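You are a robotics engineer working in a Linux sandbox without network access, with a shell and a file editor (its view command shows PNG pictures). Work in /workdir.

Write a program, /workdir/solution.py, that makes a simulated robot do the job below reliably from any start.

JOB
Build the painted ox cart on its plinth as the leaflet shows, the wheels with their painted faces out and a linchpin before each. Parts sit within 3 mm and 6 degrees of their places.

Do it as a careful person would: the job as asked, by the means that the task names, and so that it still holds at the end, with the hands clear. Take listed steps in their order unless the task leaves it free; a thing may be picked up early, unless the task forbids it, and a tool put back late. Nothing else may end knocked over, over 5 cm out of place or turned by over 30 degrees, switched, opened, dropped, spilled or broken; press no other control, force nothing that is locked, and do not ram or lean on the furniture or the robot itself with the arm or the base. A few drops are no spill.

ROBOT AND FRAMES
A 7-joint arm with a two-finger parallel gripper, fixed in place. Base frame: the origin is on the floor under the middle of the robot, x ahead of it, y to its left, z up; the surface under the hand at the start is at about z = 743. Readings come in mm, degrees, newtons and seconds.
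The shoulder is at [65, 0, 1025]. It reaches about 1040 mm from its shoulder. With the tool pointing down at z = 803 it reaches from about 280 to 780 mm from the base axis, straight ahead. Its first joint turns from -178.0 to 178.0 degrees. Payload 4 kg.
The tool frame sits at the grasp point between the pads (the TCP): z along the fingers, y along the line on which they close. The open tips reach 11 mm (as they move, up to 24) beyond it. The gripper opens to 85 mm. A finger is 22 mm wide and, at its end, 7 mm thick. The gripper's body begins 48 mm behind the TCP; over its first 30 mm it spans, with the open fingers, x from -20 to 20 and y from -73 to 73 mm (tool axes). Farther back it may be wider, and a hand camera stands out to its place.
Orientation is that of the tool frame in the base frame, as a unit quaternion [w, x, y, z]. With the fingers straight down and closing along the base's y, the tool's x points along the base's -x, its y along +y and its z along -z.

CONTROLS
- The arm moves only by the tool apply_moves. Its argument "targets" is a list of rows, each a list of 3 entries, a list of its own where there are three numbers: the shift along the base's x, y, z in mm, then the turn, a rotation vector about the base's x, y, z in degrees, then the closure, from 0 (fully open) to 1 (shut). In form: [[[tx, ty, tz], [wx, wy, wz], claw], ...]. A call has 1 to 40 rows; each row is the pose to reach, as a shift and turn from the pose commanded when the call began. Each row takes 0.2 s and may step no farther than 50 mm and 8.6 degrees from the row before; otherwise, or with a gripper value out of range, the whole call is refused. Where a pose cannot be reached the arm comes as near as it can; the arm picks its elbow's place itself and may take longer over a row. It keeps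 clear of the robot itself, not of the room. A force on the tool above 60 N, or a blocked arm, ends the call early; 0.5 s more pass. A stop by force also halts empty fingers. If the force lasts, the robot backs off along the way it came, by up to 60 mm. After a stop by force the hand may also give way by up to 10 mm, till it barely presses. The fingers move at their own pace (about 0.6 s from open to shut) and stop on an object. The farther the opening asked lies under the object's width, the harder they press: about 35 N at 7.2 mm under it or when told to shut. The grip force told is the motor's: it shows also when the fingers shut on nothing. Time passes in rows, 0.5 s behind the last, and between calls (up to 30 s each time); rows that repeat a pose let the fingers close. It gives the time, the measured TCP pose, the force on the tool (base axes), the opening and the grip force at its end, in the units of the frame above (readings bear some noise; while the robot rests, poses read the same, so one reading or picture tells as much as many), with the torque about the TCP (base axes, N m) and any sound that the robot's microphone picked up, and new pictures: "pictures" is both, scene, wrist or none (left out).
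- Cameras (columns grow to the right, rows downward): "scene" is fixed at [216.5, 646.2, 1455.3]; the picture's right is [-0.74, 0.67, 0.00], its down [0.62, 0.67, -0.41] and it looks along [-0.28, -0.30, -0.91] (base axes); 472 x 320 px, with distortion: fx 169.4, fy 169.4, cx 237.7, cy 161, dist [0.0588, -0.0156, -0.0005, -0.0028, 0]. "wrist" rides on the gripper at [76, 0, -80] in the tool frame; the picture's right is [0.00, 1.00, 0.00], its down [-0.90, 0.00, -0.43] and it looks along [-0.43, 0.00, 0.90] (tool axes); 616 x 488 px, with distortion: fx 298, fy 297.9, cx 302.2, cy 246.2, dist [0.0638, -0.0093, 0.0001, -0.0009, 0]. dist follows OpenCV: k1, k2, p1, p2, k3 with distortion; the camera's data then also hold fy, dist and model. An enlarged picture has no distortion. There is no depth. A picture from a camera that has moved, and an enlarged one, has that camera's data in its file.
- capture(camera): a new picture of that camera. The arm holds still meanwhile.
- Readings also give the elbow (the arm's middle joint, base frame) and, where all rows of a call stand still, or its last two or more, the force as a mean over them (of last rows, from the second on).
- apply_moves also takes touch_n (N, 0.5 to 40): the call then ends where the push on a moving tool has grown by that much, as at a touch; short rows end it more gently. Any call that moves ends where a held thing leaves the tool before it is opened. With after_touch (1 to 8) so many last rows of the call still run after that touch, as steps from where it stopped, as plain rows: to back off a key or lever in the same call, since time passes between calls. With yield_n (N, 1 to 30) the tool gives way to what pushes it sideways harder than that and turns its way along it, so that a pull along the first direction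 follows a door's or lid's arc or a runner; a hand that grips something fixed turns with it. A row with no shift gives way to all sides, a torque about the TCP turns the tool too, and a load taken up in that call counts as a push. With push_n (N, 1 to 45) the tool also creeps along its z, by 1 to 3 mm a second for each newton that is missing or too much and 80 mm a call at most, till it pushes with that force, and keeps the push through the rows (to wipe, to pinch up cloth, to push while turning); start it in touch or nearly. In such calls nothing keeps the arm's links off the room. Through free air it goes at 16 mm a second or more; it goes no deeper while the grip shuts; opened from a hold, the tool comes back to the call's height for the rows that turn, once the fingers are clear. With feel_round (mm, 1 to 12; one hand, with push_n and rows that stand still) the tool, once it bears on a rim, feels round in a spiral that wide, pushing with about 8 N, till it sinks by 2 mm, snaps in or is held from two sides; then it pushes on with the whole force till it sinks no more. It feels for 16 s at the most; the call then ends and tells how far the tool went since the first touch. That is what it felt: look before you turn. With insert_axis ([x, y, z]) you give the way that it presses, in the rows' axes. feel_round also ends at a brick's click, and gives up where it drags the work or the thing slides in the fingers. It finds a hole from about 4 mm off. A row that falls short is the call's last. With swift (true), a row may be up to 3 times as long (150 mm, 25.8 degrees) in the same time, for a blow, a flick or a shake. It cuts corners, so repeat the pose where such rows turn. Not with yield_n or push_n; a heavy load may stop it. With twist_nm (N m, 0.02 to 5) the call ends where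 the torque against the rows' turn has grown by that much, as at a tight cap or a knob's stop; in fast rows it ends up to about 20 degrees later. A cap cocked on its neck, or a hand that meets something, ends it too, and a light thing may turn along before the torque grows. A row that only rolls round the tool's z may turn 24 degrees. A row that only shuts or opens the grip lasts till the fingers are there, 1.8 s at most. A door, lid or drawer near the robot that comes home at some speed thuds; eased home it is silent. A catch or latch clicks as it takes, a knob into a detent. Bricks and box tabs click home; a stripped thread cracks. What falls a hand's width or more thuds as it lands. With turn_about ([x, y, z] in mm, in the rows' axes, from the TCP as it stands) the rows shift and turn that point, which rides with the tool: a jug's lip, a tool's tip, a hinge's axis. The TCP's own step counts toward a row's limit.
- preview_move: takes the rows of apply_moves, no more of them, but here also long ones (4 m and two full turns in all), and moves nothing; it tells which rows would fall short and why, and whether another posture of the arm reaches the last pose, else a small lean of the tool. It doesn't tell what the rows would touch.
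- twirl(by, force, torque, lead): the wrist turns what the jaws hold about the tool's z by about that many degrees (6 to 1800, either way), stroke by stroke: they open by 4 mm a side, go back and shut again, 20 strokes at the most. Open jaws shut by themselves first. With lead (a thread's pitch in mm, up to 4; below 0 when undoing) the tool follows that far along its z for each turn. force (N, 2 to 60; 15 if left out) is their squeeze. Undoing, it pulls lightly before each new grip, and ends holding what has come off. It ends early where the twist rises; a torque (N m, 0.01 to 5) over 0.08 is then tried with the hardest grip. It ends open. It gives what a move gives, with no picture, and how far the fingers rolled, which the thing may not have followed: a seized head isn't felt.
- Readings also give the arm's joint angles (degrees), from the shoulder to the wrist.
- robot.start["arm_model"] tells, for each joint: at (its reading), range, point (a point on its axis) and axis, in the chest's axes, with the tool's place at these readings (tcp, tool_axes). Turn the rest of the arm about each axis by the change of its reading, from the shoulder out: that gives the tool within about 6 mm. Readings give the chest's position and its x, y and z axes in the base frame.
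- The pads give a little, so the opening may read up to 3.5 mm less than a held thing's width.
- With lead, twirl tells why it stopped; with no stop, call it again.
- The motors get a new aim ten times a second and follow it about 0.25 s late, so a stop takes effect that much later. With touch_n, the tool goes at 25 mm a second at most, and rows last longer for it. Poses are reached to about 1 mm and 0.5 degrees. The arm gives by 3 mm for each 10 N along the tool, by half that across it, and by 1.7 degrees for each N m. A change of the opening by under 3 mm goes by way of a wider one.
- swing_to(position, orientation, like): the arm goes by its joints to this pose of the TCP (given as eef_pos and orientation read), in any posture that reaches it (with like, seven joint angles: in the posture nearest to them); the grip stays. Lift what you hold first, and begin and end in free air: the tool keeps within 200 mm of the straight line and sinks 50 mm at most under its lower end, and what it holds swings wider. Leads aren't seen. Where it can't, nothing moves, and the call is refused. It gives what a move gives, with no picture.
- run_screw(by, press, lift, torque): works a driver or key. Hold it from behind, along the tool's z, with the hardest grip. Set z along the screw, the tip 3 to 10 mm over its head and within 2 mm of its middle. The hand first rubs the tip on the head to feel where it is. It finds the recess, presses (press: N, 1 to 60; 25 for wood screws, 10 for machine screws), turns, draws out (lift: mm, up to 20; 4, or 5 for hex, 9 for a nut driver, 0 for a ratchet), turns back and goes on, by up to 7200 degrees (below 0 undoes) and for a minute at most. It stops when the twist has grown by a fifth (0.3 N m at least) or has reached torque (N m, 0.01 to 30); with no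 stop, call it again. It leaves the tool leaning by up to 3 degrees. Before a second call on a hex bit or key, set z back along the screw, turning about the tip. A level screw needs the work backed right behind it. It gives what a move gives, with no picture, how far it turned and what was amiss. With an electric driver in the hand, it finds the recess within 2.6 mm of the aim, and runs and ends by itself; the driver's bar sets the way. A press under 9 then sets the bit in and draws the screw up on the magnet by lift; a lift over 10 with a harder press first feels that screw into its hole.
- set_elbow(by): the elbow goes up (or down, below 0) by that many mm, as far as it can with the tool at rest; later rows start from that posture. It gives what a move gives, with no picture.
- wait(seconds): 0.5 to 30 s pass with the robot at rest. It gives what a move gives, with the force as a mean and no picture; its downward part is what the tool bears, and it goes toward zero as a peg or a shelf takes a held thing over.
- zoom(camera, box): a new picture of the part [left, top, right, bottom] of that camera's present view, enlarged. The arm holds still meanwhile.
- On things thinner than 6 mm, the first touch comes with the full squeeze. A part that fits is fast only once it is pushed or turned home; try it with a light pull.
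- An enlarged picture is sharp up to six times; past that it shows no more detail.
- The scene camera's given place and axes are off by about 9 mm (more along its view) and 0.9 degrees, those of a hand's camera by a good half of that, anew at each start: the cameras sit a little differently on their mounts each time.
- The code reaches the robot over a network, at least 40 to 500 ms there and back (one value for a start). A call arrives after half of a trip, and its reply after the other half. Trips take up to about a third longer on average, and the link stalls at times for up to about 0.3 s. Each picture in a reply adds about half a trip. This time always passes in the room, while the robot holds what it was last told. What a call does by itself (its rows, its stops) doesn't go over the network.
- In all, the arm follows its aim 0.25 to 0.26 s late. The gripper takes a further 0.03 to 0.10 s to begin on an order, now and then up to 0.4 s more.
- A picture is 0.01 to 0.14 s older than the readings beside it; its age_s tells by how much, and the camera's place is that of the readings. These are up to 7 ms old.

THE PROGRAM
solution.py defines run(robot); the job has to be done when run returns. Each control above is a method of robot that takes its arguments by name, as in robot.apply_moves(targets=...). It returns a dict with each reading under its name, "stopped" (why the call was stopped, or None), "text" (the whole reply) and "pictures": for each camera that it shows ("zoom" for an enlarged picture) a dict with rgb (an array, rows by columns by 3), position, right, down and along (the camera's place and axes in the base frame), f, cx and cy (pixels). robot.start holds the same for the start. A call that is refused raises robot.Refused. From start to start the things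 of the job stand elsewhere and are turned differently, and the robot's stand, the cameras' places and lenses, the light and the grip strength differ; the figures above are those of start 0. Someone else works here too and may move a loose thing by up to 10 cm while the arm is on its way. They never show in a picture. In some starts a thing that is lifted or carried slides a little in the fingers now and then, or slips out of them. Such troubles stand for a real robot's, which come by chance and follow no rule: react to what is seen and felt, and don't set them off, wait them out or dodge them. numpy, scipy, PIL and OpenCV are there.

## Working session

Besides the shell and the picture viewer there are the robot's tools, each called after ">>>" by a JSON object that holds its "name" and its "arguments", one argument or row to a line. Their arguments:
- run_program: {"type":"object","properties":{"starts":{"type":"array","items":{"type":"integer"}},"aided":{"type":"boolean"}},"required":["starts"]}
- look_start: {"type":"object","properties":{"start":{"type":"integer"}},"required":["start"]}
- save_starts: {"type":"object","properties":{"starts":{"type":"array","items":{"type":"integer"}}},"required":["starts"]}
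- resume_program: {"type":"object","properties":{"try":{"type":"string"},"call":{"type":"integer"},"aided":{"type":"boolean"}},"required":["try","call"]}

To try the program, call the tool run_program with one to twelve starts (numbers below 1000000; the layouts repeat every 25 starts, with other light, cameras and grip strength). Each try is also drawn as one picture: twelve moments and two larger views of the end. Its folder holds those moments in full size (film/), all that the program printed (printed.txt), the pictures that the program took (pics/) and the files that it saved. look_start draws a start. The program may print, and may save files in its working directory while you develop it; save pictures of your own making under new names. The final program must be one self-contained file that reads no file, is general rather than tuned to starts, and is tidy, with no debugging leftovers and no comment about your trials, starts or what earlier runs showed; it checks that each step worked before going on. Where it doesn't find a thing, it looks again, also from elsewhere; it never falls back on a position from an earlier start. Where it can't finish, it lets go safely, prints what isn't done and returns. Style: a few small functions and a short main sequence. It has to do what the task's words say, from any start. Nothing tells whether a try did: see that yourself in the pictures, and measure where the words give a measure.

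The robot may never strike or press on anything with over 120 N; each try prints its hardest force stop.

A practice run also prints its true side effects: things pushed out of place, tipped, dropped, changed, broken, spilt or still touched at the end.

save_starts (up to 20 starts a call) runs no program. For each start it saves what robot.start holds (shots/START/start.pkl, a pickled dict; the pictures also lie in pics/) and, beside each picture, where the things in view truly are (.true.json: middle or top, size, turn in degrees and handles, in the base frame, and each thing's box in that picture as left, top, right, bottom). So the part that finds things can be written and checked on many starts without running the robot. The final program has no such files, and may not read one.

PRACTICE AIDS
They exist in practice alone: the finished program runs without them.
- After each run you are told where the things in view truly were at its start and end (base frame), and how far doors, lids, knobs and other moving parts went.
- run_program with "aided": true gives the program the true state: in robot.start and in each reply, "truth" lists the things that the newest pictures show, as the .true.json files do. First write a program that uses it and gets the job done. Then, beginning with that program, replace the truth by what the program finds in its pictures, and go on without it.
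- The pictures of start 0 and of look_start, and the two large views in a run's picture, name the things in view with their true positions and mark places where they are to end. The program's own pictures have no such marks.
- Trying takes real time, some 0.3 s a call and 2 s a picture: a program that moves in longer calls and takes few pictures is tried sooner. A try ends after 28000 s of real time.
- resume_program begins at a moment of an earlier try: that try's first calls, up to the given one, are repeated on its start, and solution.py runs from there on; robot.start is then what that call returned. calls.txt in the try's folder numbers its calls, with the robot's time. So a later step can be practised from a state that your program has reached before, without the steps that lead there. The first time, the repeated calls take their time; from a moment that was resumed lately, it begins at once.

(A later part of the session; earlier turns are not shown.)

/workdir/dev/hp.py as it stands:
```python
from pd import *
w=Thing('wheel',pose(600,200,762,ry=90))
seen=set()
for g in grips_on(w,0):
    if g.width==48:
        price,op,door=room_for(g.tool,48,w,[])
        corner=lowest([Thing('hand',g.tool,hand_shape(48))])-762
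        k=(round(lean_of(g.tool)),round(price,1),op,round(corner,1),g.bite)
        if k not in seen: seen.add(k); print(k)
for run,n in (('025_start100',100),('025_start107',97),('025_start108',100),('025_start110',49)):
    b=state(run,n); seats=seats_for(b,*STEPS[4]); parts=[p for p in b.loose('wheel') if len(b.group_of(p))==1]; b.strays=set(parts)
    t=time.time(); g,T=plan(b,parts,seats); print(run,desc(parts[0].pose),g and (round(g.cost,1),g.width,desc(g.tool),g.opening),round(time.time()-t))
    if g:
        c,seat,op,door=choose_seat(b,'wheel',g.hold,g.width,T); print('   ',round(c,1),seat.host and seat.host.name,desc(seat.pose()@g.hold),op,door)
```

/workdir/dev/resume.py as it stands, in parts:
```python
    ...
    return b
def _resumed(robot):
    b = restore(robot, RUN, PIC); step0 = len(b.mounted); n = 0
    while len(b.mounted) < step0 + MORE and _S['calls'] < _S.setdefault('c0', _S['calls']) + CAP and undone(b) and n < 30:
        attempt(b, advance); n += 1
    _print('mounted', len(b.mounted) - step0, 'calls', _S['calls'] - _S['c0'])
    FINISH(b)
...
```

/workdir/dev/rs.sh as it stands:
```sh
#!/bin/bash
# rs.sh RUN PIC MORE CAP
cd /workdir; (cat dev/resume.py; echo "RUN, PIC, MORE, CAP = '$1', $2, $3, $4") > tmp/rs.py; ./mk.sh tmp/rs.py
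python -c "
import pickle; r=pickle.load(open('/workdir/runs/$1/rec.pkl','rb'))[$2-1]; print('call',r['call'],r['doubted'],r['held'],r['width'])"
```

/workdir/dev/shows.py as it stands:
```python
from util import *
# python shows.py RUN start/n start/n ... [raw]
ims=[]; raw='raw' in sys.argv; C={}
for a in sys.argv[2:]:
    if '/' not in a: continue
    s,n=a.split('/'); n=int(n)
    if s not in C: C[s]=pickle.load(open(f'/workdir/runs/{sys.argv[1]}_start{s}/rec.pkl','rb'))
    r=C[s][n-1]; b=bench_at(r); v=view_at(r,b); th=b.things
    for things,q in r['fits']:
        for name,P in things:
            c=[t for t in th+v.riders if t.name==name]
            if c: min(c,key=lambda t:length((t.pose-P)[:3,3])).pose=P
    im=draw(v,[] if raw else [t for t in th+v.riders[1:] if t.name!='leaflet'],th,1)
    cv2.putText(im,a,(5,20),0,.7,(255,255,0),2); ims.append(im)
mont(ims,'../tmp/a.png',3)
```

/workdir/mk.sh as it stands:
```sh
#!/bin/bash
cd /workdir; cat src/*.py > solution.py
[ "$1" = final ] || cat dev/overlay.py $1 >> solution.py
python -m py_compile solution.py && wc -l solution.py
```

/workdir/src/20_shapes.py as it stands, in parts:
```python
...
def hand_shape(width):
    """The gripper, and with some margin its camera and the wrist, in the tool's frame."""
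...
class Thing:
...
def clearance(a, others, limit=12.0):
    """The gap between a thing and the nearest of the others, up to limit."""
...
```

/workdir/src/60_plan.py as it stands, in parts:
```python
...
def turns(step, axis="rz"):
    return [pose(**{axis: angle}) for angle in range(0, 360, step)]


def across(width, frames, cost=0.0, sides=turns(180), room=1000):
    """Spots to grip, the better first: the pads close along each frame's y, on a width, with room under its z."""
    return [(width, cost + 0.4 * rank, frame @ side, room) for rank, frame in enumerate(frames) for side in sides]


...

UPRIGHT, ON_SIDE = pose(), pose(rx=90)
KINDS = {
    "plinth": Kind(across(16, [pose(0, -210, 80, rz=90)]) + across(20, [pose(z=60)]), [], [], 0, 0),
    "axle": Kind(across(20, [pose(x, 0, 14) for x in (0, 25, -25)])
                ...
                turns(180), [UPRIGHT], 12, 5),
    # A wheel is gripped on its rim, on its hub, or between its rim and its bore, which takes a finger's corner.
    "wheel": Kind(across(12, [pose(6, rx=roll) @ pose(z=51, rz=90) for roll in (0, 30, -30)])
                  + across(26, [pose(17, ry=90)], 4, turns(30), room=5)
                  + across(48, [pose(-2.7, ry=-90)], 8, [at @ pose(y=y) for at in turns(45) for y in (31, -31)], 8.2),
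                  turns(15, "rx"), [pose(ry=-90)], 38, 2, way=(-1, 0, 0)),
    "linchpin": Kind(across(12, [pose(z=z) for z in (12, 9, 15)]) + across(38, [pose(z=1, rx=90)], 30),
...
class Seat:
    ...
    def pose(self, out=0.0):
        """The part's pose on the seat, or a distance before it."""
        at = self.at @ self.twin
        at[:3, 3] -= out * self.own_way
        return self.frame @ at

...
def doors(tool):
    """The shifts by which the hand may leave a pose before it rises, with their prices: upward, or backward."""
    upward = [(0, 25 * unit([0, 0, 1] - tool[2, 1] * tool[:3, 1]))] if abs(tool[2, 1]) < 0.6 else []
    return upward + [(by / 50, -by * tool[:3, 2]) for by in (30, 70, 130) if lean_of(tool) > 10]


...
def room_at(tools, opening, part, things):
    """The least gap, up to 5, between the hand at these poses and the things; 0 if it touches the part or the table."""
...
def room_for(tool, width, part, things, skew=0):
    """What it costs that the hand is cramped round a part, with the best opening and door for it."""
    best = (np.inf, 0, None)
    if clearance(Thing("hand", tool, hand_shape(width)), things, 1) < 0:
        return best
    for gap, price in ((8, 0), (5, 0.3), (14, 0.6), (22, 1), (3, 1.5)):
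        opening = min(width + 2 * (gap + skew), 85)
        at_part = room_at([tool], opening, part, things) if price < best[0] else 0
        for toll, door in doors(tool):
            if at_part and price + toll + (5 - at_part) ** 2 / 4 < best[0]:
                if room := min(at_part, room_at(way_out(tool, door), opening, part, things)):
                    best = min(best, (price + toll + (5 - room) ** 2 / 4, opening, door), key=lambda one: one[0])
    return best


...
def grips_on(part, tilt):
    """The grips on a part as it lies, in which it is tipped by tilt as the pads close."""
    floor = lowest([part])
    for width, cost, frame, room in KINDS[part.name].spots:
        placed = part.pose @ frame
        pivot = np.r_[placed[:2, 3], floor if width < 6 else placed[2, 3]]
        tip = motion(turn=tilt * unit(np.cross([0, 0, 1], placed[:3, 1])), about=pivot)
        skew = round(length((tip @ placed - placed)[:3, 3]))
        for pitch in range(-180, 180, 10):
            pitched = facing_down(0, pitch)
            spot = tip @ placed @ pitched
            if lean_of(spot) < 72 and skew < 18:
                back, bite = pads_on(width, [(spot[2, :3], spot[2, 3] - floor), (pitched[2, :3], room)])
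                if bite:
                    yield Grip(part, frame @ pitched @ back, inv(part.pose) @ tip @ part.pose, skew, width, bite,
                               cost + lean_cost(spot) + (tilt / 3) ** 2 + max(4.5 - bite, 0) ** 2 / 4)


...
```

```bash
cd /workdir && cp old/src_028pre/20_shapes.py src/ && python - <<'E'
def sub(f,a,b):
    s=open(f).read(); assert s.count(a)==1,(f,a,s.count(a)); open(f,'w').write(s.replace(a,b))
P='src/60_plan.py'
sub(P,'''    # A wheel is gripped on its rim, on its hub, or between its rim and its bore, which takes a finger's corner.
''','')
sub(P,'''                  + across(48, [pose(-2.7, ry=-90)], 8, [at @ pose(y=y) for at in turns(45) for y in (31, -31)], 8.2),
''','''                  + across(BORE_TO_RIM, [pose(-2, ry=-90)], 8,
                           [turn @ pose(y=y) for turn in turns(30) for y in (31, -31)], room=7.8),
''')
sub(P,'''UPRIGHT, ON_SIDE = pose(), pose(rx=90)
''','''UPRIGHT, ON_SIDE = pose(), pose(rx=90)
BORE_TO_RIM = 48  # A wheel that lies on its hub is gripped with the corner of one finger in its bore.
''')
sub(P,'''    best = (np.inf, 0, None)
    if clearance(Thing("hand", tool, hand_shape(width)), things, 1) < 0:
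        return best
    for gap, price in ((8, 0), (5, 0.3), (14, 0.6), (22, 1), (3, 1.5)):
        opening = min(width + 2 * (gap + skew), 85)
        at_part = room_at([tool], opening, part, things) if price < best[0] else 0
        for toll, door in doors(tool):
''','''    best, gaps, ways = (np.inf, 0, None), [(8, 0), (5, 0.3), (14, 0.6), (22, 1), (3, 1.5)], doors(tool)
    if clearance(Thing("hand", tool, hand_shape(width)), things, 1) < 0:
        return best
    if width == BORE_TO_RIM:
        part, gaps, ways = Thing(part.name, part.pose @ pose(6)), gaps[-1:], ways[-3:]
    for gap, price in gaps:
        opening = min(width + 2 * (gap + skew), 85)
        at_part = room_at([tool], opening, part, things) if price < best[0] else 0
        for toll, door in ways:
''')
sub(P,'''        for pitch in range(-180, 180, 10):
''','''        for pitch in (-45, 45) if width == BORE_TO_RIM else range(-180, 180, 10):
''')
E
cd dev; export OMP_NUM_THREADS=1; python hp.py 2>&1 | grep -v Gimbal; python shows.py 025 108/97 108/98 108/99; cd ..; sed -i 's/^def _resumed(robot):/def _resumed(robot):/' dev/resume.py; dev/rs.sh 028_start0 30 1 200
```

```text
(45, 2.1, 54, np.float64(-4.2), np.float64(4.0))
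025_start100   514.5   302.8  761.5 | -137.4   90.0    0.0 (np.float64(24.4), 48, '  501.2   274.0  780.1 | -180.0  -45.0  -12.6', 54) 30
    11.0 wheel rest   401.0   180.0  811.2 | -180.0   45.0  155.9 54 [-19.36   8.67  21.21]
025_start107   420.8   453.4  761.7 | -150.4   90.0    0.0 (np.float64(24.4), 48, '  399.7   429.8  780.3 |  180.0  -45.0  -29.6', 54) 27
    11.0 wheel rest   552.1    38.9  811.4 |  180.0   45.0  145.2 54 [-17.41  12.12  21.21]
025_start108   655.1   445.4  780.9 |  -90.6   90.0    0.0 None 10
025_start110   519.6   108.6  813.5 |    0.0  -17.9  -40.3 (np.float64(2.7), 12, '  509.0   117.6  879.7 | -166.1    0.0 -130.3', 28) 1
    0.7 axle   491.6   446.2  887.7 |  180.0    0.0   38.7 40 [-0.  0. 25.]
2144 solution.py
call 102 [] None 85.1
```

View /workdir/tmp/a.png

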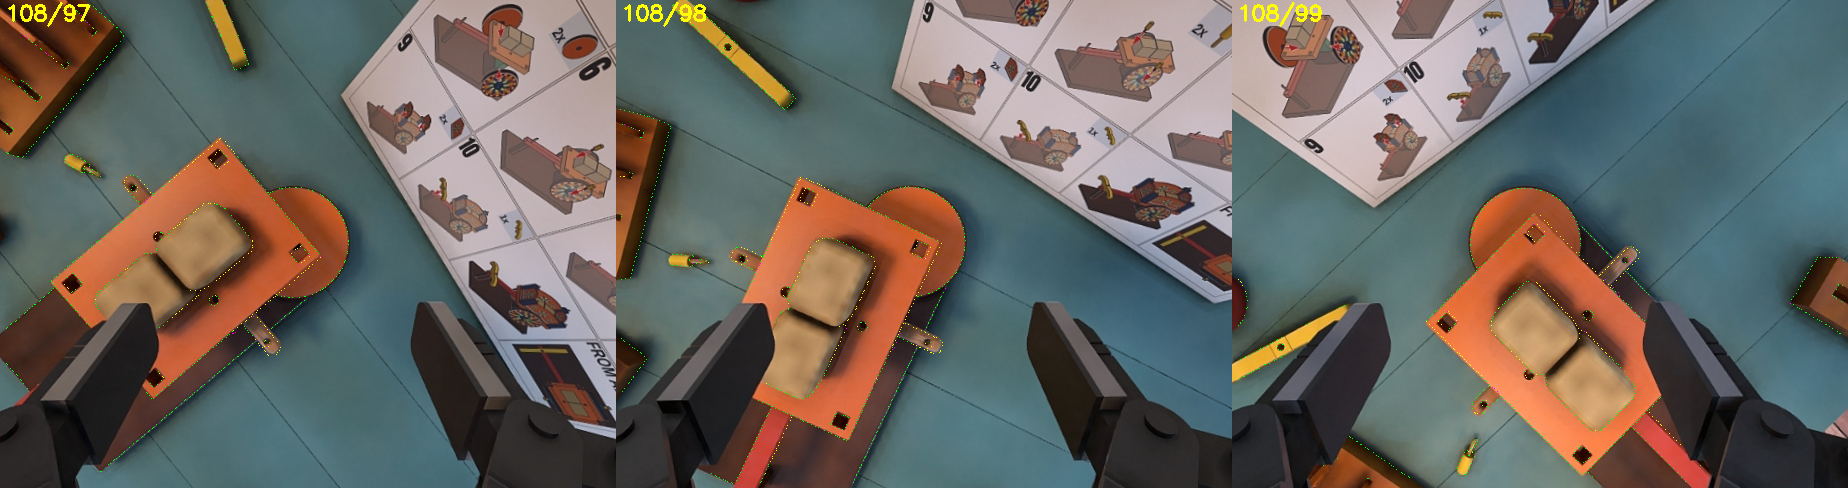

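```bash
cd /workdir && dev/rs.sh 028_start0 30 5 400
```

```text
2144 solution.py
call 102 [] None 85.1
```

>>> {"name": "resume_program", "arguments": {
  "try": "028_start0",
  "call": 102,
  "aided": true
}}

```text
start 0: the program ran to its end; ended at 740 s after 227 calls; force stops 0; side effects: none; picture: runs/029_start0/film.png
truly, at the start (base frame, mm): cart plinth middle [322.0, 379.0, 805.0], turned -44.0 degrees; cart axle middle [580.0, 370.0, 760.0], turned -129.0 degrees; cart pole middle [415.0, 294.0, 750.0], turned -42.0 degrees; cart bed middle [599.0, 81.0, 768.0], turned 64.0 degrees; cart wheel middle [163.0, 495.0, 804.0], turned 130.0 degrees; cart wheel middle [414.0, 140.0, 804.0], turned 156.0 degrees; linchpin middle [181.0, 406.0, 749.0], turned -133.0 degrees; linchpin middle [250.0, 523.0, 749.0], turned 61.0 degrees; grooved stake middle [-39.0, 535.0, 796.0], turned -29.0 degrees; grooved stake middle [-16.0, 577.0, 796.0], turned -29.0 degrees; grooved stake middle [4.0, 512.0, 796.0], turned -29.0 degrees; grooved stake middle [27.0, 554.0, 796.0], turned -29.0 degrees; long cart board middle [125.0, 715.0, 778.0], turned -32.0 degrees; short cart board middle [78.0, 641.0, 778.0], turned -32.0 degrees; long cart board middle [148.0, 753.0, 778.0], turned -32.0 degrees; short cart board middle [101.0, 678.0, 778.0], turned -32.0 degrees
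truly, at the end (base frame, mm): cart plinth middle [322.0, 379.0, 805.0], turned -44.0 degrees; cart axle middle [375.0, 436.0, 827.0], turned 137.0 degrees; cart pole middle [318.0, 376.0, 837.0], turned -43.0 degrees; cart bed middle [375.0, 436.0, 869.0], turned -43.0 degrees; cart wheel middle [326.0, 482.0, 819.0], turned 47.0 degrees; cart wheel middle [424.0, 390.0, 819.0], turned 47.0 degrees; linchpin middle [250.0, 523.0, 749.0], turned 61.0 degrees; grooved stake middle [-39.0, 535.0, 796.0], turned -29.0 degrees; grooved stake middle [-16.0, 577.0, 796.0], turned -29.0 degrees; grooved stake middle [4.0, 512.0, 796.0], turned -29.0 degrees; grooved stake middle [27.0, 554.0, 796.0], turned -29.0 degrees; long cart board middle [125.0, 715.0, 778.0], turned -32.0 degrees; short cart board middle [78.0, 641.0, 778.0], turned -32.0 degrees; long cart board middle [148.0, 753.0, 778.0], turned -32.0 degrees; short cart board middle [101.0, 678.0, 778.0], turned -32.0 degrees; ox yoke middle [313.0, 755.0, 755.0], turned -21.0 degrees
mounted 5 calls 227
```

```bash
cd /workdir; d=$(ls -dt runs/* | head -1); echo $d; grep -v "search\| \. \|look\|  fit" $d/log.txt | cut -c1-170 | sed -n '/plan wheel/,$p' | head -60
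```

```text
runs/029_start0
 431.9 c194 plan wheel 0.66 [165.1 491.8 872.3 | 180.0 0.0 39.7] lean 0.00 12 28 [-0.0 -0.0 0.0 | 0.0 0.0 -0.0] 0
 451.0 c206   held 27 wheel [ 0.  -0.1 -0.3  0.8 -0.1 -0.1] 
 461.9 c209   held 28 wheel [ 0.   0.3 -0.2  0.5  0.   0.4] 
 464.8 c211   held 29 wheel [ 0.   0.1 -0.1  0.4  0.1  0.2] 
 475.3 c213 gap -0.62 -0.62 [-0.6 -0.6 0.4 | 0.0 0.2 -0.5] [ 0.01  0.1  -0.06  0.38  0.08  0.15] True
 496.0 c226 confirm 0.79 [-0.1 -0.3 -0.2 | -0.0 0.2 -0.4] wheel
 496.0 c226 plan wheel 24.40 [645.8 252.6 780.6 | 180.0 45.0 -63.2] lean 45.00 48 54 [-0.0 0.0 0.0 | -0.0 0.0 0.0] 288
 550.6 c245   held 35 wheel [ 1.6 -0.1 -1.2  0.5 -0.4  0.4] Terr [-0.9 -0.3 -0.1] tilt 90
 554.0 c248   held 36 wheel [ 1.2  0.  -1.1  0.4 -0.1  0.5] Terr [ 0.2 -0.4  0.3] tilt 90
 555.8 c250   held 37 wheel [ 1.6  0.1 -1.2  0.5 -0.2  0.6] Terr [-0.3  0.3  0.3] tilt 90
 559.1 c253   held 38 wheel [ 1.5 -0.1 -2.  -0.  -0.   0.6] Terr [0.2 0.  1. ] tilt 89
 570.9 c254      TEXT time: 570.9 / eef_pos: [448.7, 157.9, 810.6] / orientation: [-0.379, 0.186, 0.903, 0.082] / ft_force: [1.0, 1.2, -0.6] / mean force: [0.14, 0.09, 1.
 570.9 c255   held 39 wheel [ 1.6 -0.2 -1.   0.4  2.   0.6] Terr [-0.4 -0.3 -0.1] tilt 87
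 570.9 c255 gap 17.97 -0.48 [2.6 0.4 -0.5 | 0.0 -2.6 -0.0] [ 1.62 -0.18 -0.99  0.39  2.    0.58] True
 599.4 c271 confirm 0.85 [5.9 0.3 0.6 | -0.0 -0.1 0.1] wheel
 599.4 c271 PRINT Looking for the wheel.
 620.0 c280 locate wheel [43, 44, 45, 46] 0.98 [416.1 137.5 805.0 | 0.0 -0.0 155.5] Terr [-1.1 -0.8  1. ] tilt 90 t9
 651.4 c295 locate wheel [47, 48, 49, 50] 1.00 [416.3 137.7 805.0 | 0.0 0.1 155.6] Terr [-0.9 -0.6  1. ] tilt 90 t9
 651.4 c295 plan wheel 0.66 [410.7 140.2 872.3 | -179.9 0.0 -114.4] lean 0.08 12 28 [0.0 0.0 0.0 | -0.0 0.0 0.0] 0
 695.4 c309   held 53 wheel [-0.2  0.3 -0.1  0.3 -2.1  0. ] Terr [-0.6 -1.   0.5] tilt 90
 706.4 c312   held 54 wheel [-0.2  0.3 -0.1  0.1 -1.8  0.3] Terr [-0.6 -0.6  1.2] tilt 90
 709.2 c314   held 55 wheel [-0.2  0.3  0.   0.1 -2.   0.4] Terr [-0.6 -0.9  1.3] tilt 90
 719.6 c316 gap -1.07 -1.07 [-1.1 0.4 0.7 | -0.0 -0.1 -0.0] [-0.2   0.33  0.    0.11 -2.03  0.39] True
 739.5 c329 confirm 0.74 [-0.4 0.4 -0.5 | -0.1 -0.1 0.3] wheel
 739.5 c329 cpu 58.81
```

```bash
cd /workdir && for p in axle yoke bed pole; do echo $p; grep -H "locate $p" runs/02[2-7]*/log.txt | awk -F: '{k=$1; if(!(k in a)) a[k]=$0} END {for (k in a) print a[k]}' | sed 's/.*runs.//; s/\/log.txt.*\] \([0-9.]*\) \[/ \1 [/' | cut -c1-100 | sort; done
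```

```text
axle
023_start1 0.94 [701.7 293.1 743.5 | 0.0 0.0 42.2] Terr [-0.3  0.1  0.5] tilt 0 t5
025_start101 1.06 [592.4 202.3 743.5 | -0.0 0.0 41.6] Terr [ 0.4 -0.7  0.6] tilt 0 t6
025_start102 0.88 [532.4 -57.7 810.7 | 0.0 -0.0 -87.8] Terr [-0.6 -0.7  0.7] tilt 0 t7
025_start106 0.88 [518.7 -77.0 810.7 | 0.0 -0.0 -91.3] Terr [ 0.7 -1.   0.7] tilt 0 t7
027_start201 0.96 [702.2 247.0 743.9 | 0.0 -0.0 39.4]  t6
yoke
023_start15 0.90 [532.1 89.6 743.8 | -0.0 0.0 -177.0] T? t3
023_start16 0.80 [572.5 388.3 745.6 | -11.3 0.0 1.2] Terr [-0.6 -2.3  2.4] tilt 0 t4
025_start100 0.85 [262.6 651.2 767.7 | -180.0 0.0 166.0] T? t8
025_start101 1.06 [590.8 450.8 743.5 | -0.0 -0.0 -48.6] T? t5
025_start102 0.05 [320.5 -66.3 836.2 | -0.0 -0.0 92.2] T? t9
025_start103 0.97 [458.8 736.0 743.9 | 0.0 -0.0 124.9] T? t3
025_start104 0.99 [702.2 224.4 751.7 | 90.0 -0.0 -164.2] T? t8
025_start105 1.05 [405.3 417.0 744.0 | 0.0 0.0 -122.1] T? t8
025_start108 0.97 [527.2 679.4 751.8 | -90.0 0.0 124.1] T? t3
025_start109 0.90 [646.7 70.5 751.7 | 90.0 0.0 -10.0] T? t6
025_start111 0.91 [380.9 676.0 751.8 | 90.0 0.0 174.1] T? t7
027_start208 0.89 [544.9 689.7 751.6 | 90.0 0.0 120.3]  t4
bed
023_start15 0.89 [584.8 -68.4 845.4 | -6.0 -0.0 -83.7] Terr [-0.6 -1.1  0.2] tilt 6 t7
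024_start10 0.92 [529.1 397.2 844.8 | 0.0 0.0 -51.8] Terr [-1.9  0.2  0.8] tilt 0 t6
024_start11 0.89 [287.3 247.0 844.5 | 0.0 0.0 -47.0] Terr [ 1.3 -0.   0.5] tilt 0 t5
024_start14 1.09 [714.7 -9.6 743.5 | -0.0 -0.0 -42.1] Terr [-1.3  0.4  0.5] tilt 0 t4
024_start18 0.91 [492.0 407.9 844.3 | 0.0 -0.0 -50.8] Terr [0.  0.9 0.3] tilt 0 t5
024_start19 0.92 [343.2 231.5 844.1 | 0.0 0.0 -44.8] Terr [-0.8  0.5  0.1] tilt 0 t5
024_start20 0.88 [563.5 22.0 843.8 | 0.0 -0.0 -91.6] Terr [-0.5 -0.  -0.2] tilt 0 t6
024_start21 0.89 [384.4 509.4 794.3 | -14.3 -39.6 -14.9] Terr [ 1.   0.4 -0.1] tilt 42 t5
024_start22 1.06 [613.4 -429.0 743.5 | -0.0 -0.0 168.7] Terr [-0.6  0.   0.5] tilt 0 t4
024_start23 0.93 [530.8 -124.1 844.1 | -0.0 0.0 -86.5] Terr [-0.2 -1.1  0.1] tilt 0 t5
024_start6 0.93 [517.1 -75.8 844.6 | 0.0 -0.0 -91.3] Terr [-0.9  0.2  0.6] tilt 0 t5
024_start7 0.91 [506.2 285.7 844.2 | 0.0 -0.0 -42.9] Terr [0.2 1.7 0.2] tilt 0 t6
024_start9 0.93 [551.5 338.9 844.1 | 0.0 -0.0 -46.1] Terr [-1.5 -0.1  0.1] tilt 0 t5
025_start102 0.91 [542.8 121.5 757.2 | 0.0 14.1 86.0] Terr [-0.8 -1.4  0.5] tilt 14 t7
025_start104 0.92 [449.7 449.5 844.2 | -0.0 -0.0 -45.3] Terr [ 0.7 -0.5  0.2] tilt 0 t8
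025_start109 0.91 [551.9 337.9 844.2 | -0.0 -0.0 -45.7] Terr [0.9 0.9 0.2] tilt 0 t8
pole
024_start10 0.98 [464.5 346.6 855.4 | -173.9 -0.5 128.1] Terr [-2.1  0.2  1.4] tilt 6 t4
024_start18 0.82 [531.6 256.1 757.8 | 180.0 0.0 136.3] Terr [0.6 1.1 0.8] tilt 0 t3
024_start21 0.99 [423.2 353.2 859.4 | -170.7 -0.2 139.7] Terr [1.4 0.3 0.5] tilt 9 t4
024_start23 1.00 [514.3 -273.7 751.5 | 94.3 90.0 0.0] Terr [-0.2 -0.7  1.5] tilt 0 t3
025_start101 0.99 [391.6 313.4 829.5 | 158.8 2.5 134.9] Terr [ 0.5 -1.   0. ] tilt 21 t5
025_start102 0.98 [445.1 6.5 817.8 | 164.0 1.3 91.9] Terr [-1.  -1.6  1.1] tilt 16 t6
025_start106 1.04 [437.0 -75.5 844.9 | 180.0 -0.0 88.7] Terr [ 1.  -0.5  0.9] tilt 0 t6
025_start107 0.68 [433.8 244.3 829.4 | 159.3 24.9 109.3] Terr [9.1 3.6 3.4] tilt 31 t5
025_start109 0.99 [643.1 196.6 757.8 | 180.0 -0.0 135.7] Terr [1.1 0.6 0.8] tilt 0 t4
027_start209 1.00 [639.8 197.1 757.9 | 180.0 -0.0 136.0]  t7
```

```bash
cd /workdir; ls; cat mk.sh; wc -l src/*; cat src/60_plan.py
```

```text
__pycache__
dev
e1.py
explib.py
lg.sh
mk.sh
mont.py
montage.py
old
pics
runs
shots
solution.py
src
start0
tab.py
tab2.py
tmp
#!/bin/bash
cd /workdir; cat src/*.py > solution.py
[ "$1" = final ] || cat dev/overlay.py $1 >> solution.py
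python -m py_compile solution.py && wc -l solution.py
    79 src/10_geom.py
   214 src/20_shapes.py
   199 src/30_vision.py
   130 src/35_search.py
   175 src/37_locate.py
   122 src/40_arm.py
   352 src/50_bench.py
   412 src/60_plan.py
   336 src/70_build.py
  2019 total
# ---------------------------------------------------------------- grips and seats

class Kind:
    """How a part may be gripped, how it may lie on the table, and how it goes home.

    The twins are the turns that leave the part the same. It goes home over a depth, the way that its own axes give,
    with the points leads going first. From as near as near, it finds the rest of the way by itself.
    """

    def __init__(self, spots, twins, lying, depth, near, way=(0, 0, -1), leads=((0, 0, 0),)):
        self.spots, self.twins, self.lying = spots, twins, lying
        self.depth, self.near, self.way, self.leads = depth, near, np.array(way), leads


def turns(step, axis="rz"):
    return [pose(**{axis: angle}) for angle in range(0, 360, step)]


def across(width, frames, cost=0.0, sides=turns(180), room=1000):
    """Spots to grip, the better first: the pads close along each frame's y, on a width, with room under its z."""
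    return [(width, cost + 0.4 * rank, frame @ side, room) for rank, frame in enumerate(frames) for side in sides]


def board_spots(*xs):
    return across(5, [pose(x, 0, 45) for x in xs]) + across(61, [pose(0, y, 30.5, rx=90) for y in (2.5, -2.5)], 4)


UPRIGHT, ON_SIDE = pose(), pose(rx=90)
BORE_TO_RIM = 48  # A wheel that lies on its hub is gripped with the corner of one finger in its bore.
KINDS = {
    "plinth": Kind(across(16, [pose(0, -210, 80, rz=90)]) + across(20, [pose(z=60)]), [], [], 0, 0),
    "axle": Kind(across(20, [pose(x, 0, 14) for x in (0, 25, -25)])
                 + across(49, [pose(x, 0, 28, rz=90) for x in (33.3, -33.3)], 4, room=8)
                 + across(13, [pose(x, 0, 10, rx=roll) for roll in (90, 60, 120) for x in (72, -72)], 8),
                 turns(180), [UPRIGHT, ON_SIDE, pose(rx=-90)], 46, 15),
    "pole": Kind(across(16, [pose(0, y, 7, rz=90 * np.sign(y)) for y in (55, 45, 20, -45, -20, -60)], 0, [pose()])
                 + across(14, [pose(0, y, 7, ry=90) @ pose(rz=90) for y in (0, 20, -20, -50)], 4),
                 [pose(), pose(z=14, ry=180)], [UPRIGHT, pose(ry=90)], 40, 7, leads=[(0, 82.5, 7), (0, -127.5, 7)]),
    "bed": Kind(across(40, [pose(0, y, z, rz=90) for z in (29, 38) for y in (0, 25, -25)], room=13),
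                turns(180), [UPRIGHT], 12, 5),
    "wheel": Kind(across(12, [pose(6, rx=roll) @ pose(z=51, rz=90) for roll in (0, 30, -30)])
                  + across(26, [pose(17, ry=90)], 4, turns(30), room=5)
                  + across(BORE_TO_RIM, [pose(-2, ry=-90)], 8,
                           [turn @ pose(y=y) for turn in turns(30) for y in (31, -31)], room=7.8),
                  turns(15, "rx"), [pose(ry=-90)], 38, 2, way=(-1, 0, 0)),
    "linchpin": Kind(across(12, [pose(z=z) for z in (12, 9, 15)]) + across(38, [pose(z=1, rx=90)], 30),
                     turns(20), [pose(ry=90)], 18, 6, leads=[(0, 0, -16)]),
    "stake": Kind(across(18, [pose(z=z) for z in (43, 30)], 0, turns(90)),
                  turns(90), [ON_SIDE], 14, 6, leads=[(0, 0, -14)]),
    "long board": Kind(board_spots(0, 20, -20, 40, -40), turns(180), [ON_SIDE], 60, 25),
    "short board": Kind(board_spots(0, 12, -12), turns(180), [ON_SIDE], 60, 25),
    "yoke": Kind(across(16, [pose(z=17)], room=11) + across(14, [pose(x, 0, 16.8, rx=90) for x in (35, -35)], 4),
                 turns(180), [UPRIGHT, ON_SIDE], 22, 4),
}

# The leaflet's steps: a part, the part that it sits on, and its seat there.
STEPS = [("axle", "plinth", pose(z=66.8)), ("pole", "axle", pose(0, -82.5, 20)), ("bed", "plinth", pose(z=100.8)),
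         *[("wheel", "axle", side @ pose(58.5, 0, 9.7)) for side in turns(180)],
         *[("linchpin", "axle", side @ pose(84, 0, 16.5)) for side in turns(180)],
         *[("stake", "bed", pose(45 * i, 69 * j, 16)) for i, j in FOUR],
         *[("long board", "bed", side @ pose(45, 0, 16, rz=90)) for side in turns(180)],
         *[("short board", "bed", side @ pose(0, 69, 16)) for side in turns(180)],
         ("yoke", "plinth", pose(0, -210, 94.8))]
PARTS = {name for name, _, _ in STEPS}
UNCOVERED = 5  # From this step on, the parts stay in reach to the end.


class Seat:
    """A place for a part: a pose on a host (None: on the table), which it reaches over a depth along a way."""

    def __init__(self, host, at, depth, near, way=(0, 0, -1), leads=((0, 0, 0),), twin=pose(), cost=0.0):
        self.host, self.at, self.twin, self.cost = host, at, twin, cost
        self.depth, self.near, self.own_way, self.leads = depth, near, np.array(way), leads

    @property
    def frame(self):
        return self.host.pose if self.host else np.eye(4)

    @property
    def way(self):
        return self.frame[:3, :3] @ self.own_way

    def pose(self, out=0.0):
        """The part's pose on the seat, or a distance before it."""
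        at = self.at @ self.twin
        at[:3, 3] -= out * self.own_way
        return self.frame @ at

    def offset(self, at):
        """How far a part at a pose still has to go, and the shift that would bring its first lead in line."""
        misses = put(self.pose(), self.leads) - put(at, self.leads)
        gaps = misses @ self.way
        return gaps.max(), misses[0] - gaps[0] * self.way

    def holds(self, part, out=0.0, tolerance=3.5):
        """Tells whether a part is on the seat, or a distance before it, as any of its twins."""
        wanted = Thing(part.name, self.pose(out))
        misfit = cKDTree(put(wanted.pose, part.shape.points)).query(put(part.pose, part.shape.sparse))[0].max()
        return length(wanted.middle - part.middle) < tolerance and misfit < tolerance + 2


class PoleSeat(Seat):
    """The pole lies in the axle's notch and points at the plinth's front peg."""

    def __init__(self, plinth, *args, **options):
        super().__init__(*args, **options)
        self.plinth = plinth

    @property
    def frame(self):
        peg_in_host = put(inv(self.host.pose) @ self.plinth.pose, [0, -210, 0])
        return self.host.pose @ pose(rz=heading(peg_in_host) + 90)


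class BedSeat(Seat):
    """A push on its rear may leave the bed rocked backward, till one on its front or on the pole brings it down."""

    def holds(self, part, *args):
        pivot, holds = put(self.frame, [0, 10, -34]), super().holds
        return any(holds(Thing(part.name, motion(turn=rock * self.frame[:3, 0], about=pivot) @ part.pose), *args)
                   for rock in (0, 2, 4))


def seats_for(bench, name, host_name, at):
    """A step's seat, once for each of the part's twins."""
    kind, host = KINDS[name], next(thing for thing in bench.cart if thing.name == host_name)
    make = partial(PoleSeat, bench.cart[0]) if name == "pole" else BedSeat if host_name == "bed" else Seat
    return [make(host, at, kind.depth, kind.near, at[:3, :3] @ kind.way, kind.leads, twin) for twin in kind.twins]


class Grip:
    """A way to take a part: hold is the tool's pose on it, once the pads have tipped the part by slant.

    Till then the part is off their middle by skew. They bite so deep on so wide a spot. The hand comes with the
    opening and by the way of door, and takes the part off by the shift lift.
    """

    def __init__(self, part, hold, slant, skew, width, bite, cost):
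        self.part, self.hold, self.slant, self.skew = part, hold, slant, skew
        self.width, self.bite, self.cost = width, bite, cost
        self.opening = self.door = self.lift = None

    @property
    def tool(self):
        return self.part.pose @ self.slant @ self.hold


def lean_of(tool):
    return np.degrees(np.arccos(np.clip(-tool[2, 2], -1, 1)))


def lean_cost(tool):
    return (lean_of(tool) / 25) ** 2 if lean_of(tool) < 97 else np.inf


def strain(arm, tool):
    """What a stretched arm and a far turn of the first joint cost at a pose."""
    joints = arm.joints(tool)
    return (max(35 - joints[3], 0) / 12) ** 2 + (max(joints[0] - 92, 0) / 6) ** 2


def doors(tool):
    """The shifts by which the hand may leave a pose before it rises, with their prices: upward, or backward."""
    upward = [(0, 25 * unit([0, 0, 1] - tool[2, 1] * tool[:3, 1]))] if abs(tool[2, 1]) < 0.6 else []
    return upward + [(by / 50, -by * tool[:3, 2]) for by in (30, 70, 130) if lean_of(tool) > 10]


def way_out(at, door):
    """Some poses on the way from a pose through a door and up."""
    return [motion(door * share + [0, 0, up]) @ at for share, up in ((0.5, 0), (1, 0), (1, 35), (1, 80), (1, 140))]


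def room_at(tools, opening, part, things):
    """The least gap, up to 5, between the hand at these poses and the things; 0 if it touches the part or the table."""
    room = 5
    for tool in tools:
        hand = Thing("hand", tool, hand_shape(opening))
        room = clearance(hand, [MAST, *things], room)
        if room < 1.2 or lowest([hand]) < TABLE or clearance(hand, [part], 0.5) < 0.5:
            return 0
    return room


def room_for(tool, width, part, things, skew=0):
    """What it costs that the hand is cramped round a part, with the best opening and door for it."""
    best, gaps, ways = (np.inf, 0, None), [(8, 0), (5, 0.3), (14, 0.6), (22, 1), (3, 1.5)], doors(tool)
    if clearance(Thing("hand", tool, hand_shape(width)), things, 1) < 0:
        return best
    if width == BORE_TO_RIM:
        part, gaps, ways = Thing(part.name, part.pose @ pose(6)), gaps[-1:], ways[-3:]
    for gap, price in gaps:
        opening = min(width + 2 * (gap + skew), 85)
        at_part = room_at([tool], opening, part, things) if price < best[0] else 0
        for toll, door in ways:
            if at_part and price + toll + (5 - at_part) ** 2 / 4 < best[0]:
                if room := min(at_part, room_at(way_out(tool, door), opening, part, things)):
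                    best = min(best, (price + toll + (5 - room) ** 2 / 4, opening, door), key=lambda one: one[0])
    return best


def lift_for(grip, things):
    """The price and the shift that take a gripped part off without running it into something."""
    part = Thing(grip.part.name, grip.part.pose @ grip.slant)
    least = clearance(part, things, 2) - 1.5
    lifts = [(toll, door + [0, 0, 3]) for toll, door in doors(grip.tool)]
    lifts.insert(int(abs(grip.tool[2, 1]) < 0.6), (0, np.array([0, 0, 28.0])))
    free = (lift for lift in lifts
            if all(clearance(Thing(part.name, at), things, 2) > least for at in way_out(part.pose, lift[1])))
    return next(free, (10, lifts[0][1]))


# Where a spot may lie on the pads, the better first: its distance from their middle line and from their tips.
BITES = np.array(sorted(itertools.product(range(-8, 9), np.arange(2.25, 8.1, 0.25)),
                        key=lambda at: -min(11 - abs(at[0]), at[1]) - (at[1] - abs(at[0])) / 100))


def pads_on(width, floors):
    """The tool's pose in a spot's frame, and how deep the pads bite, such that the finger tips clear the floors.

    Each floor is given as its normal and the spot's height over it.
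    """
    fits = np.ones(len(BITES), bool)
    for (x, y, z), height in floors:
        fits &= height + BITES @ [x, z] - 11 * abs(x) - (width / 2 + 9) * abs(y) > 1.6
    aside, bite = BITES[fits.argmax()]
    return motion([aside, 0, bite - tip_reach(width)]), min(11 - abs(aside), bite) * fits.any()


def grips_on(part, tilt):
    """The grips on a part as it lies, in which it is tipped by tilt as the pads close."""
    floor = lowest([part])
    for width, cost, frame, room in KINDS[part.name].spots:
        placed = part.pose @ frame
        pivot = np.r_[placed[:2, 3], floor if width < 6 else placed[2, 3]]
        tip = motion(turn=tilt * unit(np.cross([0, 0, 1], placed[:3, 1])), about=pivot)
        skew = round(length((tip @ placed - placed)[:3, 3]))
        for pitch in (-45, 45) if width == BORE_TO_RIM else range(-180, 180, 10):
            pitched = facing_down(0, pitch)
            spot = tip @ placed @ pitched
            if lean_of(spot) < 72 and skew < 18:
                back, bite = pads_on(width, [(spot[2, :3], spot[2, 3] - floor), (pitched[2, :3], room)])
                if bite:
                    yield Grip(part, frame @ pitched @ back, inv(part.pose) @ tip @ part.pose, skew, width, bite,
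                               cost + lean_cost(spot) + (tilt / 3) ** 2 + max(4.5 - bite, 0) ** 2 / 4)


def choose_seat(bench, name, hold, width, seats, limit=np.inf):
    """The cheapest of the seats for a part held so: its cost, the seat (or None), and the hand's opening and door."""
    arm, options, best = bench.arm, [], (limit, None, 0, None)
    for seat in seats:
        home = seat.pose() @ hold
        cost = seat.cost + lean_cost(home)
        if cost < limit and arm.reaches(home) and arm.reaches(seat.pose(seat.depth + 12) @ hold):
            options.append((cost + strain(arm, home), seat, home))
    for cost, seat, home in sorted(options, key=lambda option: option[0]):
        if cost < best[0]:
            price, opening, door = room_for(home, width, Thing(name, seat.pose()), bench.things)
            if cost + price < best[0] and arm.reaches(motion(door) @ home):
                best = (cost + price, seat, opening, door)
    return best


def is_like(a, b):
    return length((a - b)[:3, 3]) < 10 and length(turn_between(a, b)) < 25


def grip_cost(bench, grip, seats, limit, shift):
    """The whole cost of a grip, with that of the best seat for it if seats are given; inf if it is over the limit."""
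    arm, others, cost = bench.arm, bench.besides([grip.part]), grip.cost
    onward = min(seat.cost + lean_cost(seat.pose() @ grip.hold) for seat in seats) if seats else 0
    if cost + onward > limit - 0.01 or not all(map(arm.reaches, (grip.tool, raised(motion(shift) @ grip.tool, 25)))):
        return np.inf
    price, grip.opening, grip.door = room_for(grip.tool, grip.width, grip.part, others, grip.skew)
    cost += price + strain(arm, grip.tool) + 6 * sum(is_like(grip.tool, failed) for failed in bench.fumbles)
    if cost + onward >= limit:
        return np.inf
    price, grip.lift = lift_for(grip, others)
    if not seats:
        return cost + price
    onward, seat, *_ = choose_seat(bench, grip.part.name, grip.hold, grip.width, seats, limit - cost - price)
    return cost + price + onward if seat else np.inf


def choose_grip(bench, parts, seats=(), limit=np.inf, shift=(0, 0, 0)):
    """The cheapest grip on one of the parts that can shift it so, or bring it to one of the seats; or None."""
    best = None
    for tilt in sorted(range(-20, 21, 4), key=abs):
        if (tilt / 3) ** 2 < limit:
            for grip in sorted((grip for part in parts for grip in grips_on(part, tilt)), key=lambda grip: grip.cost):
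                if grip.cost < limit and (cost := grip_cost(bench, grip, seats, limit, shift)) < limit:
                    best, limit, grip.cost = grip, cost, cost
    return best


def within_reach(arm, name, seats, shift=(0, 0, 0)):
    """Tells whether a part, in its best grip, can be brought over one of the seats, were they shifted."""
    holds = [KINDS[name].spots[0][2] @ facing_down(0, pitch) @ pose(z=-16) for pitch in (0, 20, -20)]
    return any(arm.reaches(motion(shift) @ seat.pose(seat.depth + 20) @ hold) for seat in seats for hold in holds)


def standing(name, turn):
    """The pose of a part that is turned so and stands with its middle over the origin."""
    thing = Thing(name, turn)
    return motion(-np.r_[thing.middle[:2], lowest([thing])]) @ turn


def rests_for(bench, name):
    """Free places to set a part down and take a new grip, the better first: in its rack, or on the table."""
    on_end = [at @ standing(name, pose(ry=90)) for _, at in BOARD_SLOTS] if "board" in name else []
    slots = {"board rack": [at for other, at in BOARD_SLOTS if "board" in name] + on_end,
             "stake rack": [at for other, at in STAKE_SOCKETS if other == name],
             "wheel rest": [WHEEL_IN_REST[1][1]] * (name == "wheel")}
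    rests = [Seat(rack, motion(turn=[0, 0, turn], about=Thing(name, at).middle) @ at, 18, 6)
             for rack in bench.things for at in slots.get(rack.name, ()) for turn in (0, 180)]
    spot = bench.free_spot()
    rests += [Seat(None, motion(spot) @ turn @ standing(name, lying), 0, 20)
              for lying in KINDS[name].lying for turn in turns(45)]
    others = bench.besides(bench.strayed(name)[:1])
    return [rest for rest in rests if clearance(Thing(name, rest.pose(rest.depth + 8)), others) > 5]


def detours_for(bench, name, seats):
    """The rests, once for each of the part's twins, each with the cost of going on from there to one of the seats."""
    detours = []
    for rank, rest in enumerate(rests_for(bench, name)):
        grip = choose_grip(bench, [Thing(name, rest.pose())], seats, 24)
        cost = 5 + (grip.cost if grip else 40 + rank / 4)
        detours += [Seat(rest.host, rest.at, rest.depth, rest.near, twin=twin, cost=cost) for twin in KINDS[name].twins]
    return detours


# ---------------------------------------------------------------- shifting a part that cannot be gripped

def bearings(bench, part, step):
    """Headings all round, first those that run along or across the things nearest to a part."""
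    near = sorted(bench.besides([part]), key=lambda thing: clearance(part, [thing], 30))[:2]
    return [heading(thing.pose[:3, 0]) + turn for thing in near for turn in (0, 90, 180, 270)] + [*range(0, 360, step)]


def shifts_for(bench, part):
    """Shifts that a part is free to make, first those that give it the most room; ties are broken by chance.

    A part that is high up only gets a nudge, which may tip it, so its upper half alone counts.
    """
    others, high_up = [MAST, *bench.besides([part])], lowest([part]) > bench.table.height + 30
    own, *walls = (put(thing.pose, thing.shape.sparse) for thing in [part, *others])
    own, walls = (points[points[:, 2] > (part.middle[2] - 3) * high_up, :2] for points in (own, np.vstack(walls)))
    walls, least, found = cKDTree(walls), np.clip(clearance(part, others), -3, 1) - 1.5, []
    for yaw in bearings(bench, part, 15):
        chance, way, shift = bench.rng.random(), put(pose(rz=yaw), [1, 0, 0]), None
        for size in [14] if high_up else range(6, 160, 6):
            if not high_up and clearance(Thing(part.name, motion(size * way) @ part.pose), others, 1) < least:
                break
            if high_up or size in (18, 42, 72, 108, 156):
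                room = np.sqrt(np.minimum(walls.query(own + size * way[:2])[0], 45)).mean()
                to_edge = bench.table.margin(own + size * way[:2]).min()
                found.append((room - size / 250 - max(30 - to_edge, 0) / 15 + 0.2 * chance, size * way))
    return [shift for _, shift in sorted(found, key=lambda entry: -entry[0])]


def finger_tips(at, yaw, pitch):
    """The tool's pose that has the lowest edge of the shut fingers at a pose."""
    return at @ facing_down(yaw, pitch) @ pose(11 * np.sign(pitch), 0, -tip_reach(0))


def presses_on(part, yaws):
    """Poses of the shut fingers on the level top of a part, first the upright ones near its middle."""
    points, normals, _ = part.shape.skin
    top = put(part.pose, points[normals @ part.pose[2, :3] > 0.97] + part.shape.middle)
    spots = top[[length((top - part.middle)[:, :2]).argmin(), *spread_out(top, 14)]] if len(top) else []
    presses = [(length((spot - part.middle)[:2]) / 4 + abs(pitch) / 3, finger_tips(motion(spot), yaw, pitch))
               for spot in spots for yaw in yaws for pitch in (0, 30, -30, 55, -55)]
    return [press for _, press in sorted(presses, key=lambda entry: entry[0])]


def pushes_on(part, shift, rng):
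    """Poses of the shut fingers just behind a part that is to be shifted, first upright ones at its middle."""
    frame, pushes = pose(*part.middle[:2], lowest([part]), rz=heading(shift)), []
    x, y, z = put(inv(frame) @ part.pose, part.shape.points).T
    stances = [*itertools.product((90, 270), (0, 20, -20, 40, -40)), (0, 0), (180, 0), (0, -25), (180, 25)]
    for aside, height in itertools.product(range(-56, 57, 8), (1.5, 8, 14, 20, 35, 50)):
        if (met := (np.abs(y - aside) < 5) & (z > height + 2.5)).any():
            cost, spot = abs(aside) / 8 + 2 * rng.random(), frame @ motion([x[met].min(), aside, height])
            pushes += [(cost + abs(pitch) / 10 + back / 5, spot @ motion([-back, 0, 0]), yaw, pitch)
                       for back in (12, 18) for yaw, pitch in stances]
    return (finger_tips(*push[1:]) for push in sorted(pushes, key=lambda entry: entry[0]))


def choose_stroke(bench, part):
    """How the shut fingers can shift a part: their first pose, the door to it, the shift, and if they press on it."""
    others = [MAST, *bench.besides([part])]

    def has_room(tools, things=others):
        return all(bench.arm.reaches(tool) and clearance(Thing("hand", tool, hand_shape(0)), things, 2) > 0.8
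                   for tool in tools)

    def ways_in(starts, count):
        things = [part, *others]
        found = ((start, door) for start in starts if has_room([start], things)
                 for _, door in doors(start)[:2] if has_room(way_out(start, door)[:4], things))
        return itertools.islice(found, count)

    presses = list(ways_in((raised(press, 1.5) for press in presses_on(part, bearings(bench, part, 30))), 100))
    for shift in shifts_for(bench, part)[:30]:
        for pressing, ways in ((False, ways_in(pushes_on(part, shift, bench.rng), 40)), (True, presses)):
            for start, door in ways:
                end = motion(shift + 8 * unit(shift)) @ start
                if has_room(between(end, start, int(length(shift) / 12) + 3) + way_out(end, door)[:3]):
                    return start, door, (end - start)[:3, 3], pressing
    return None
```

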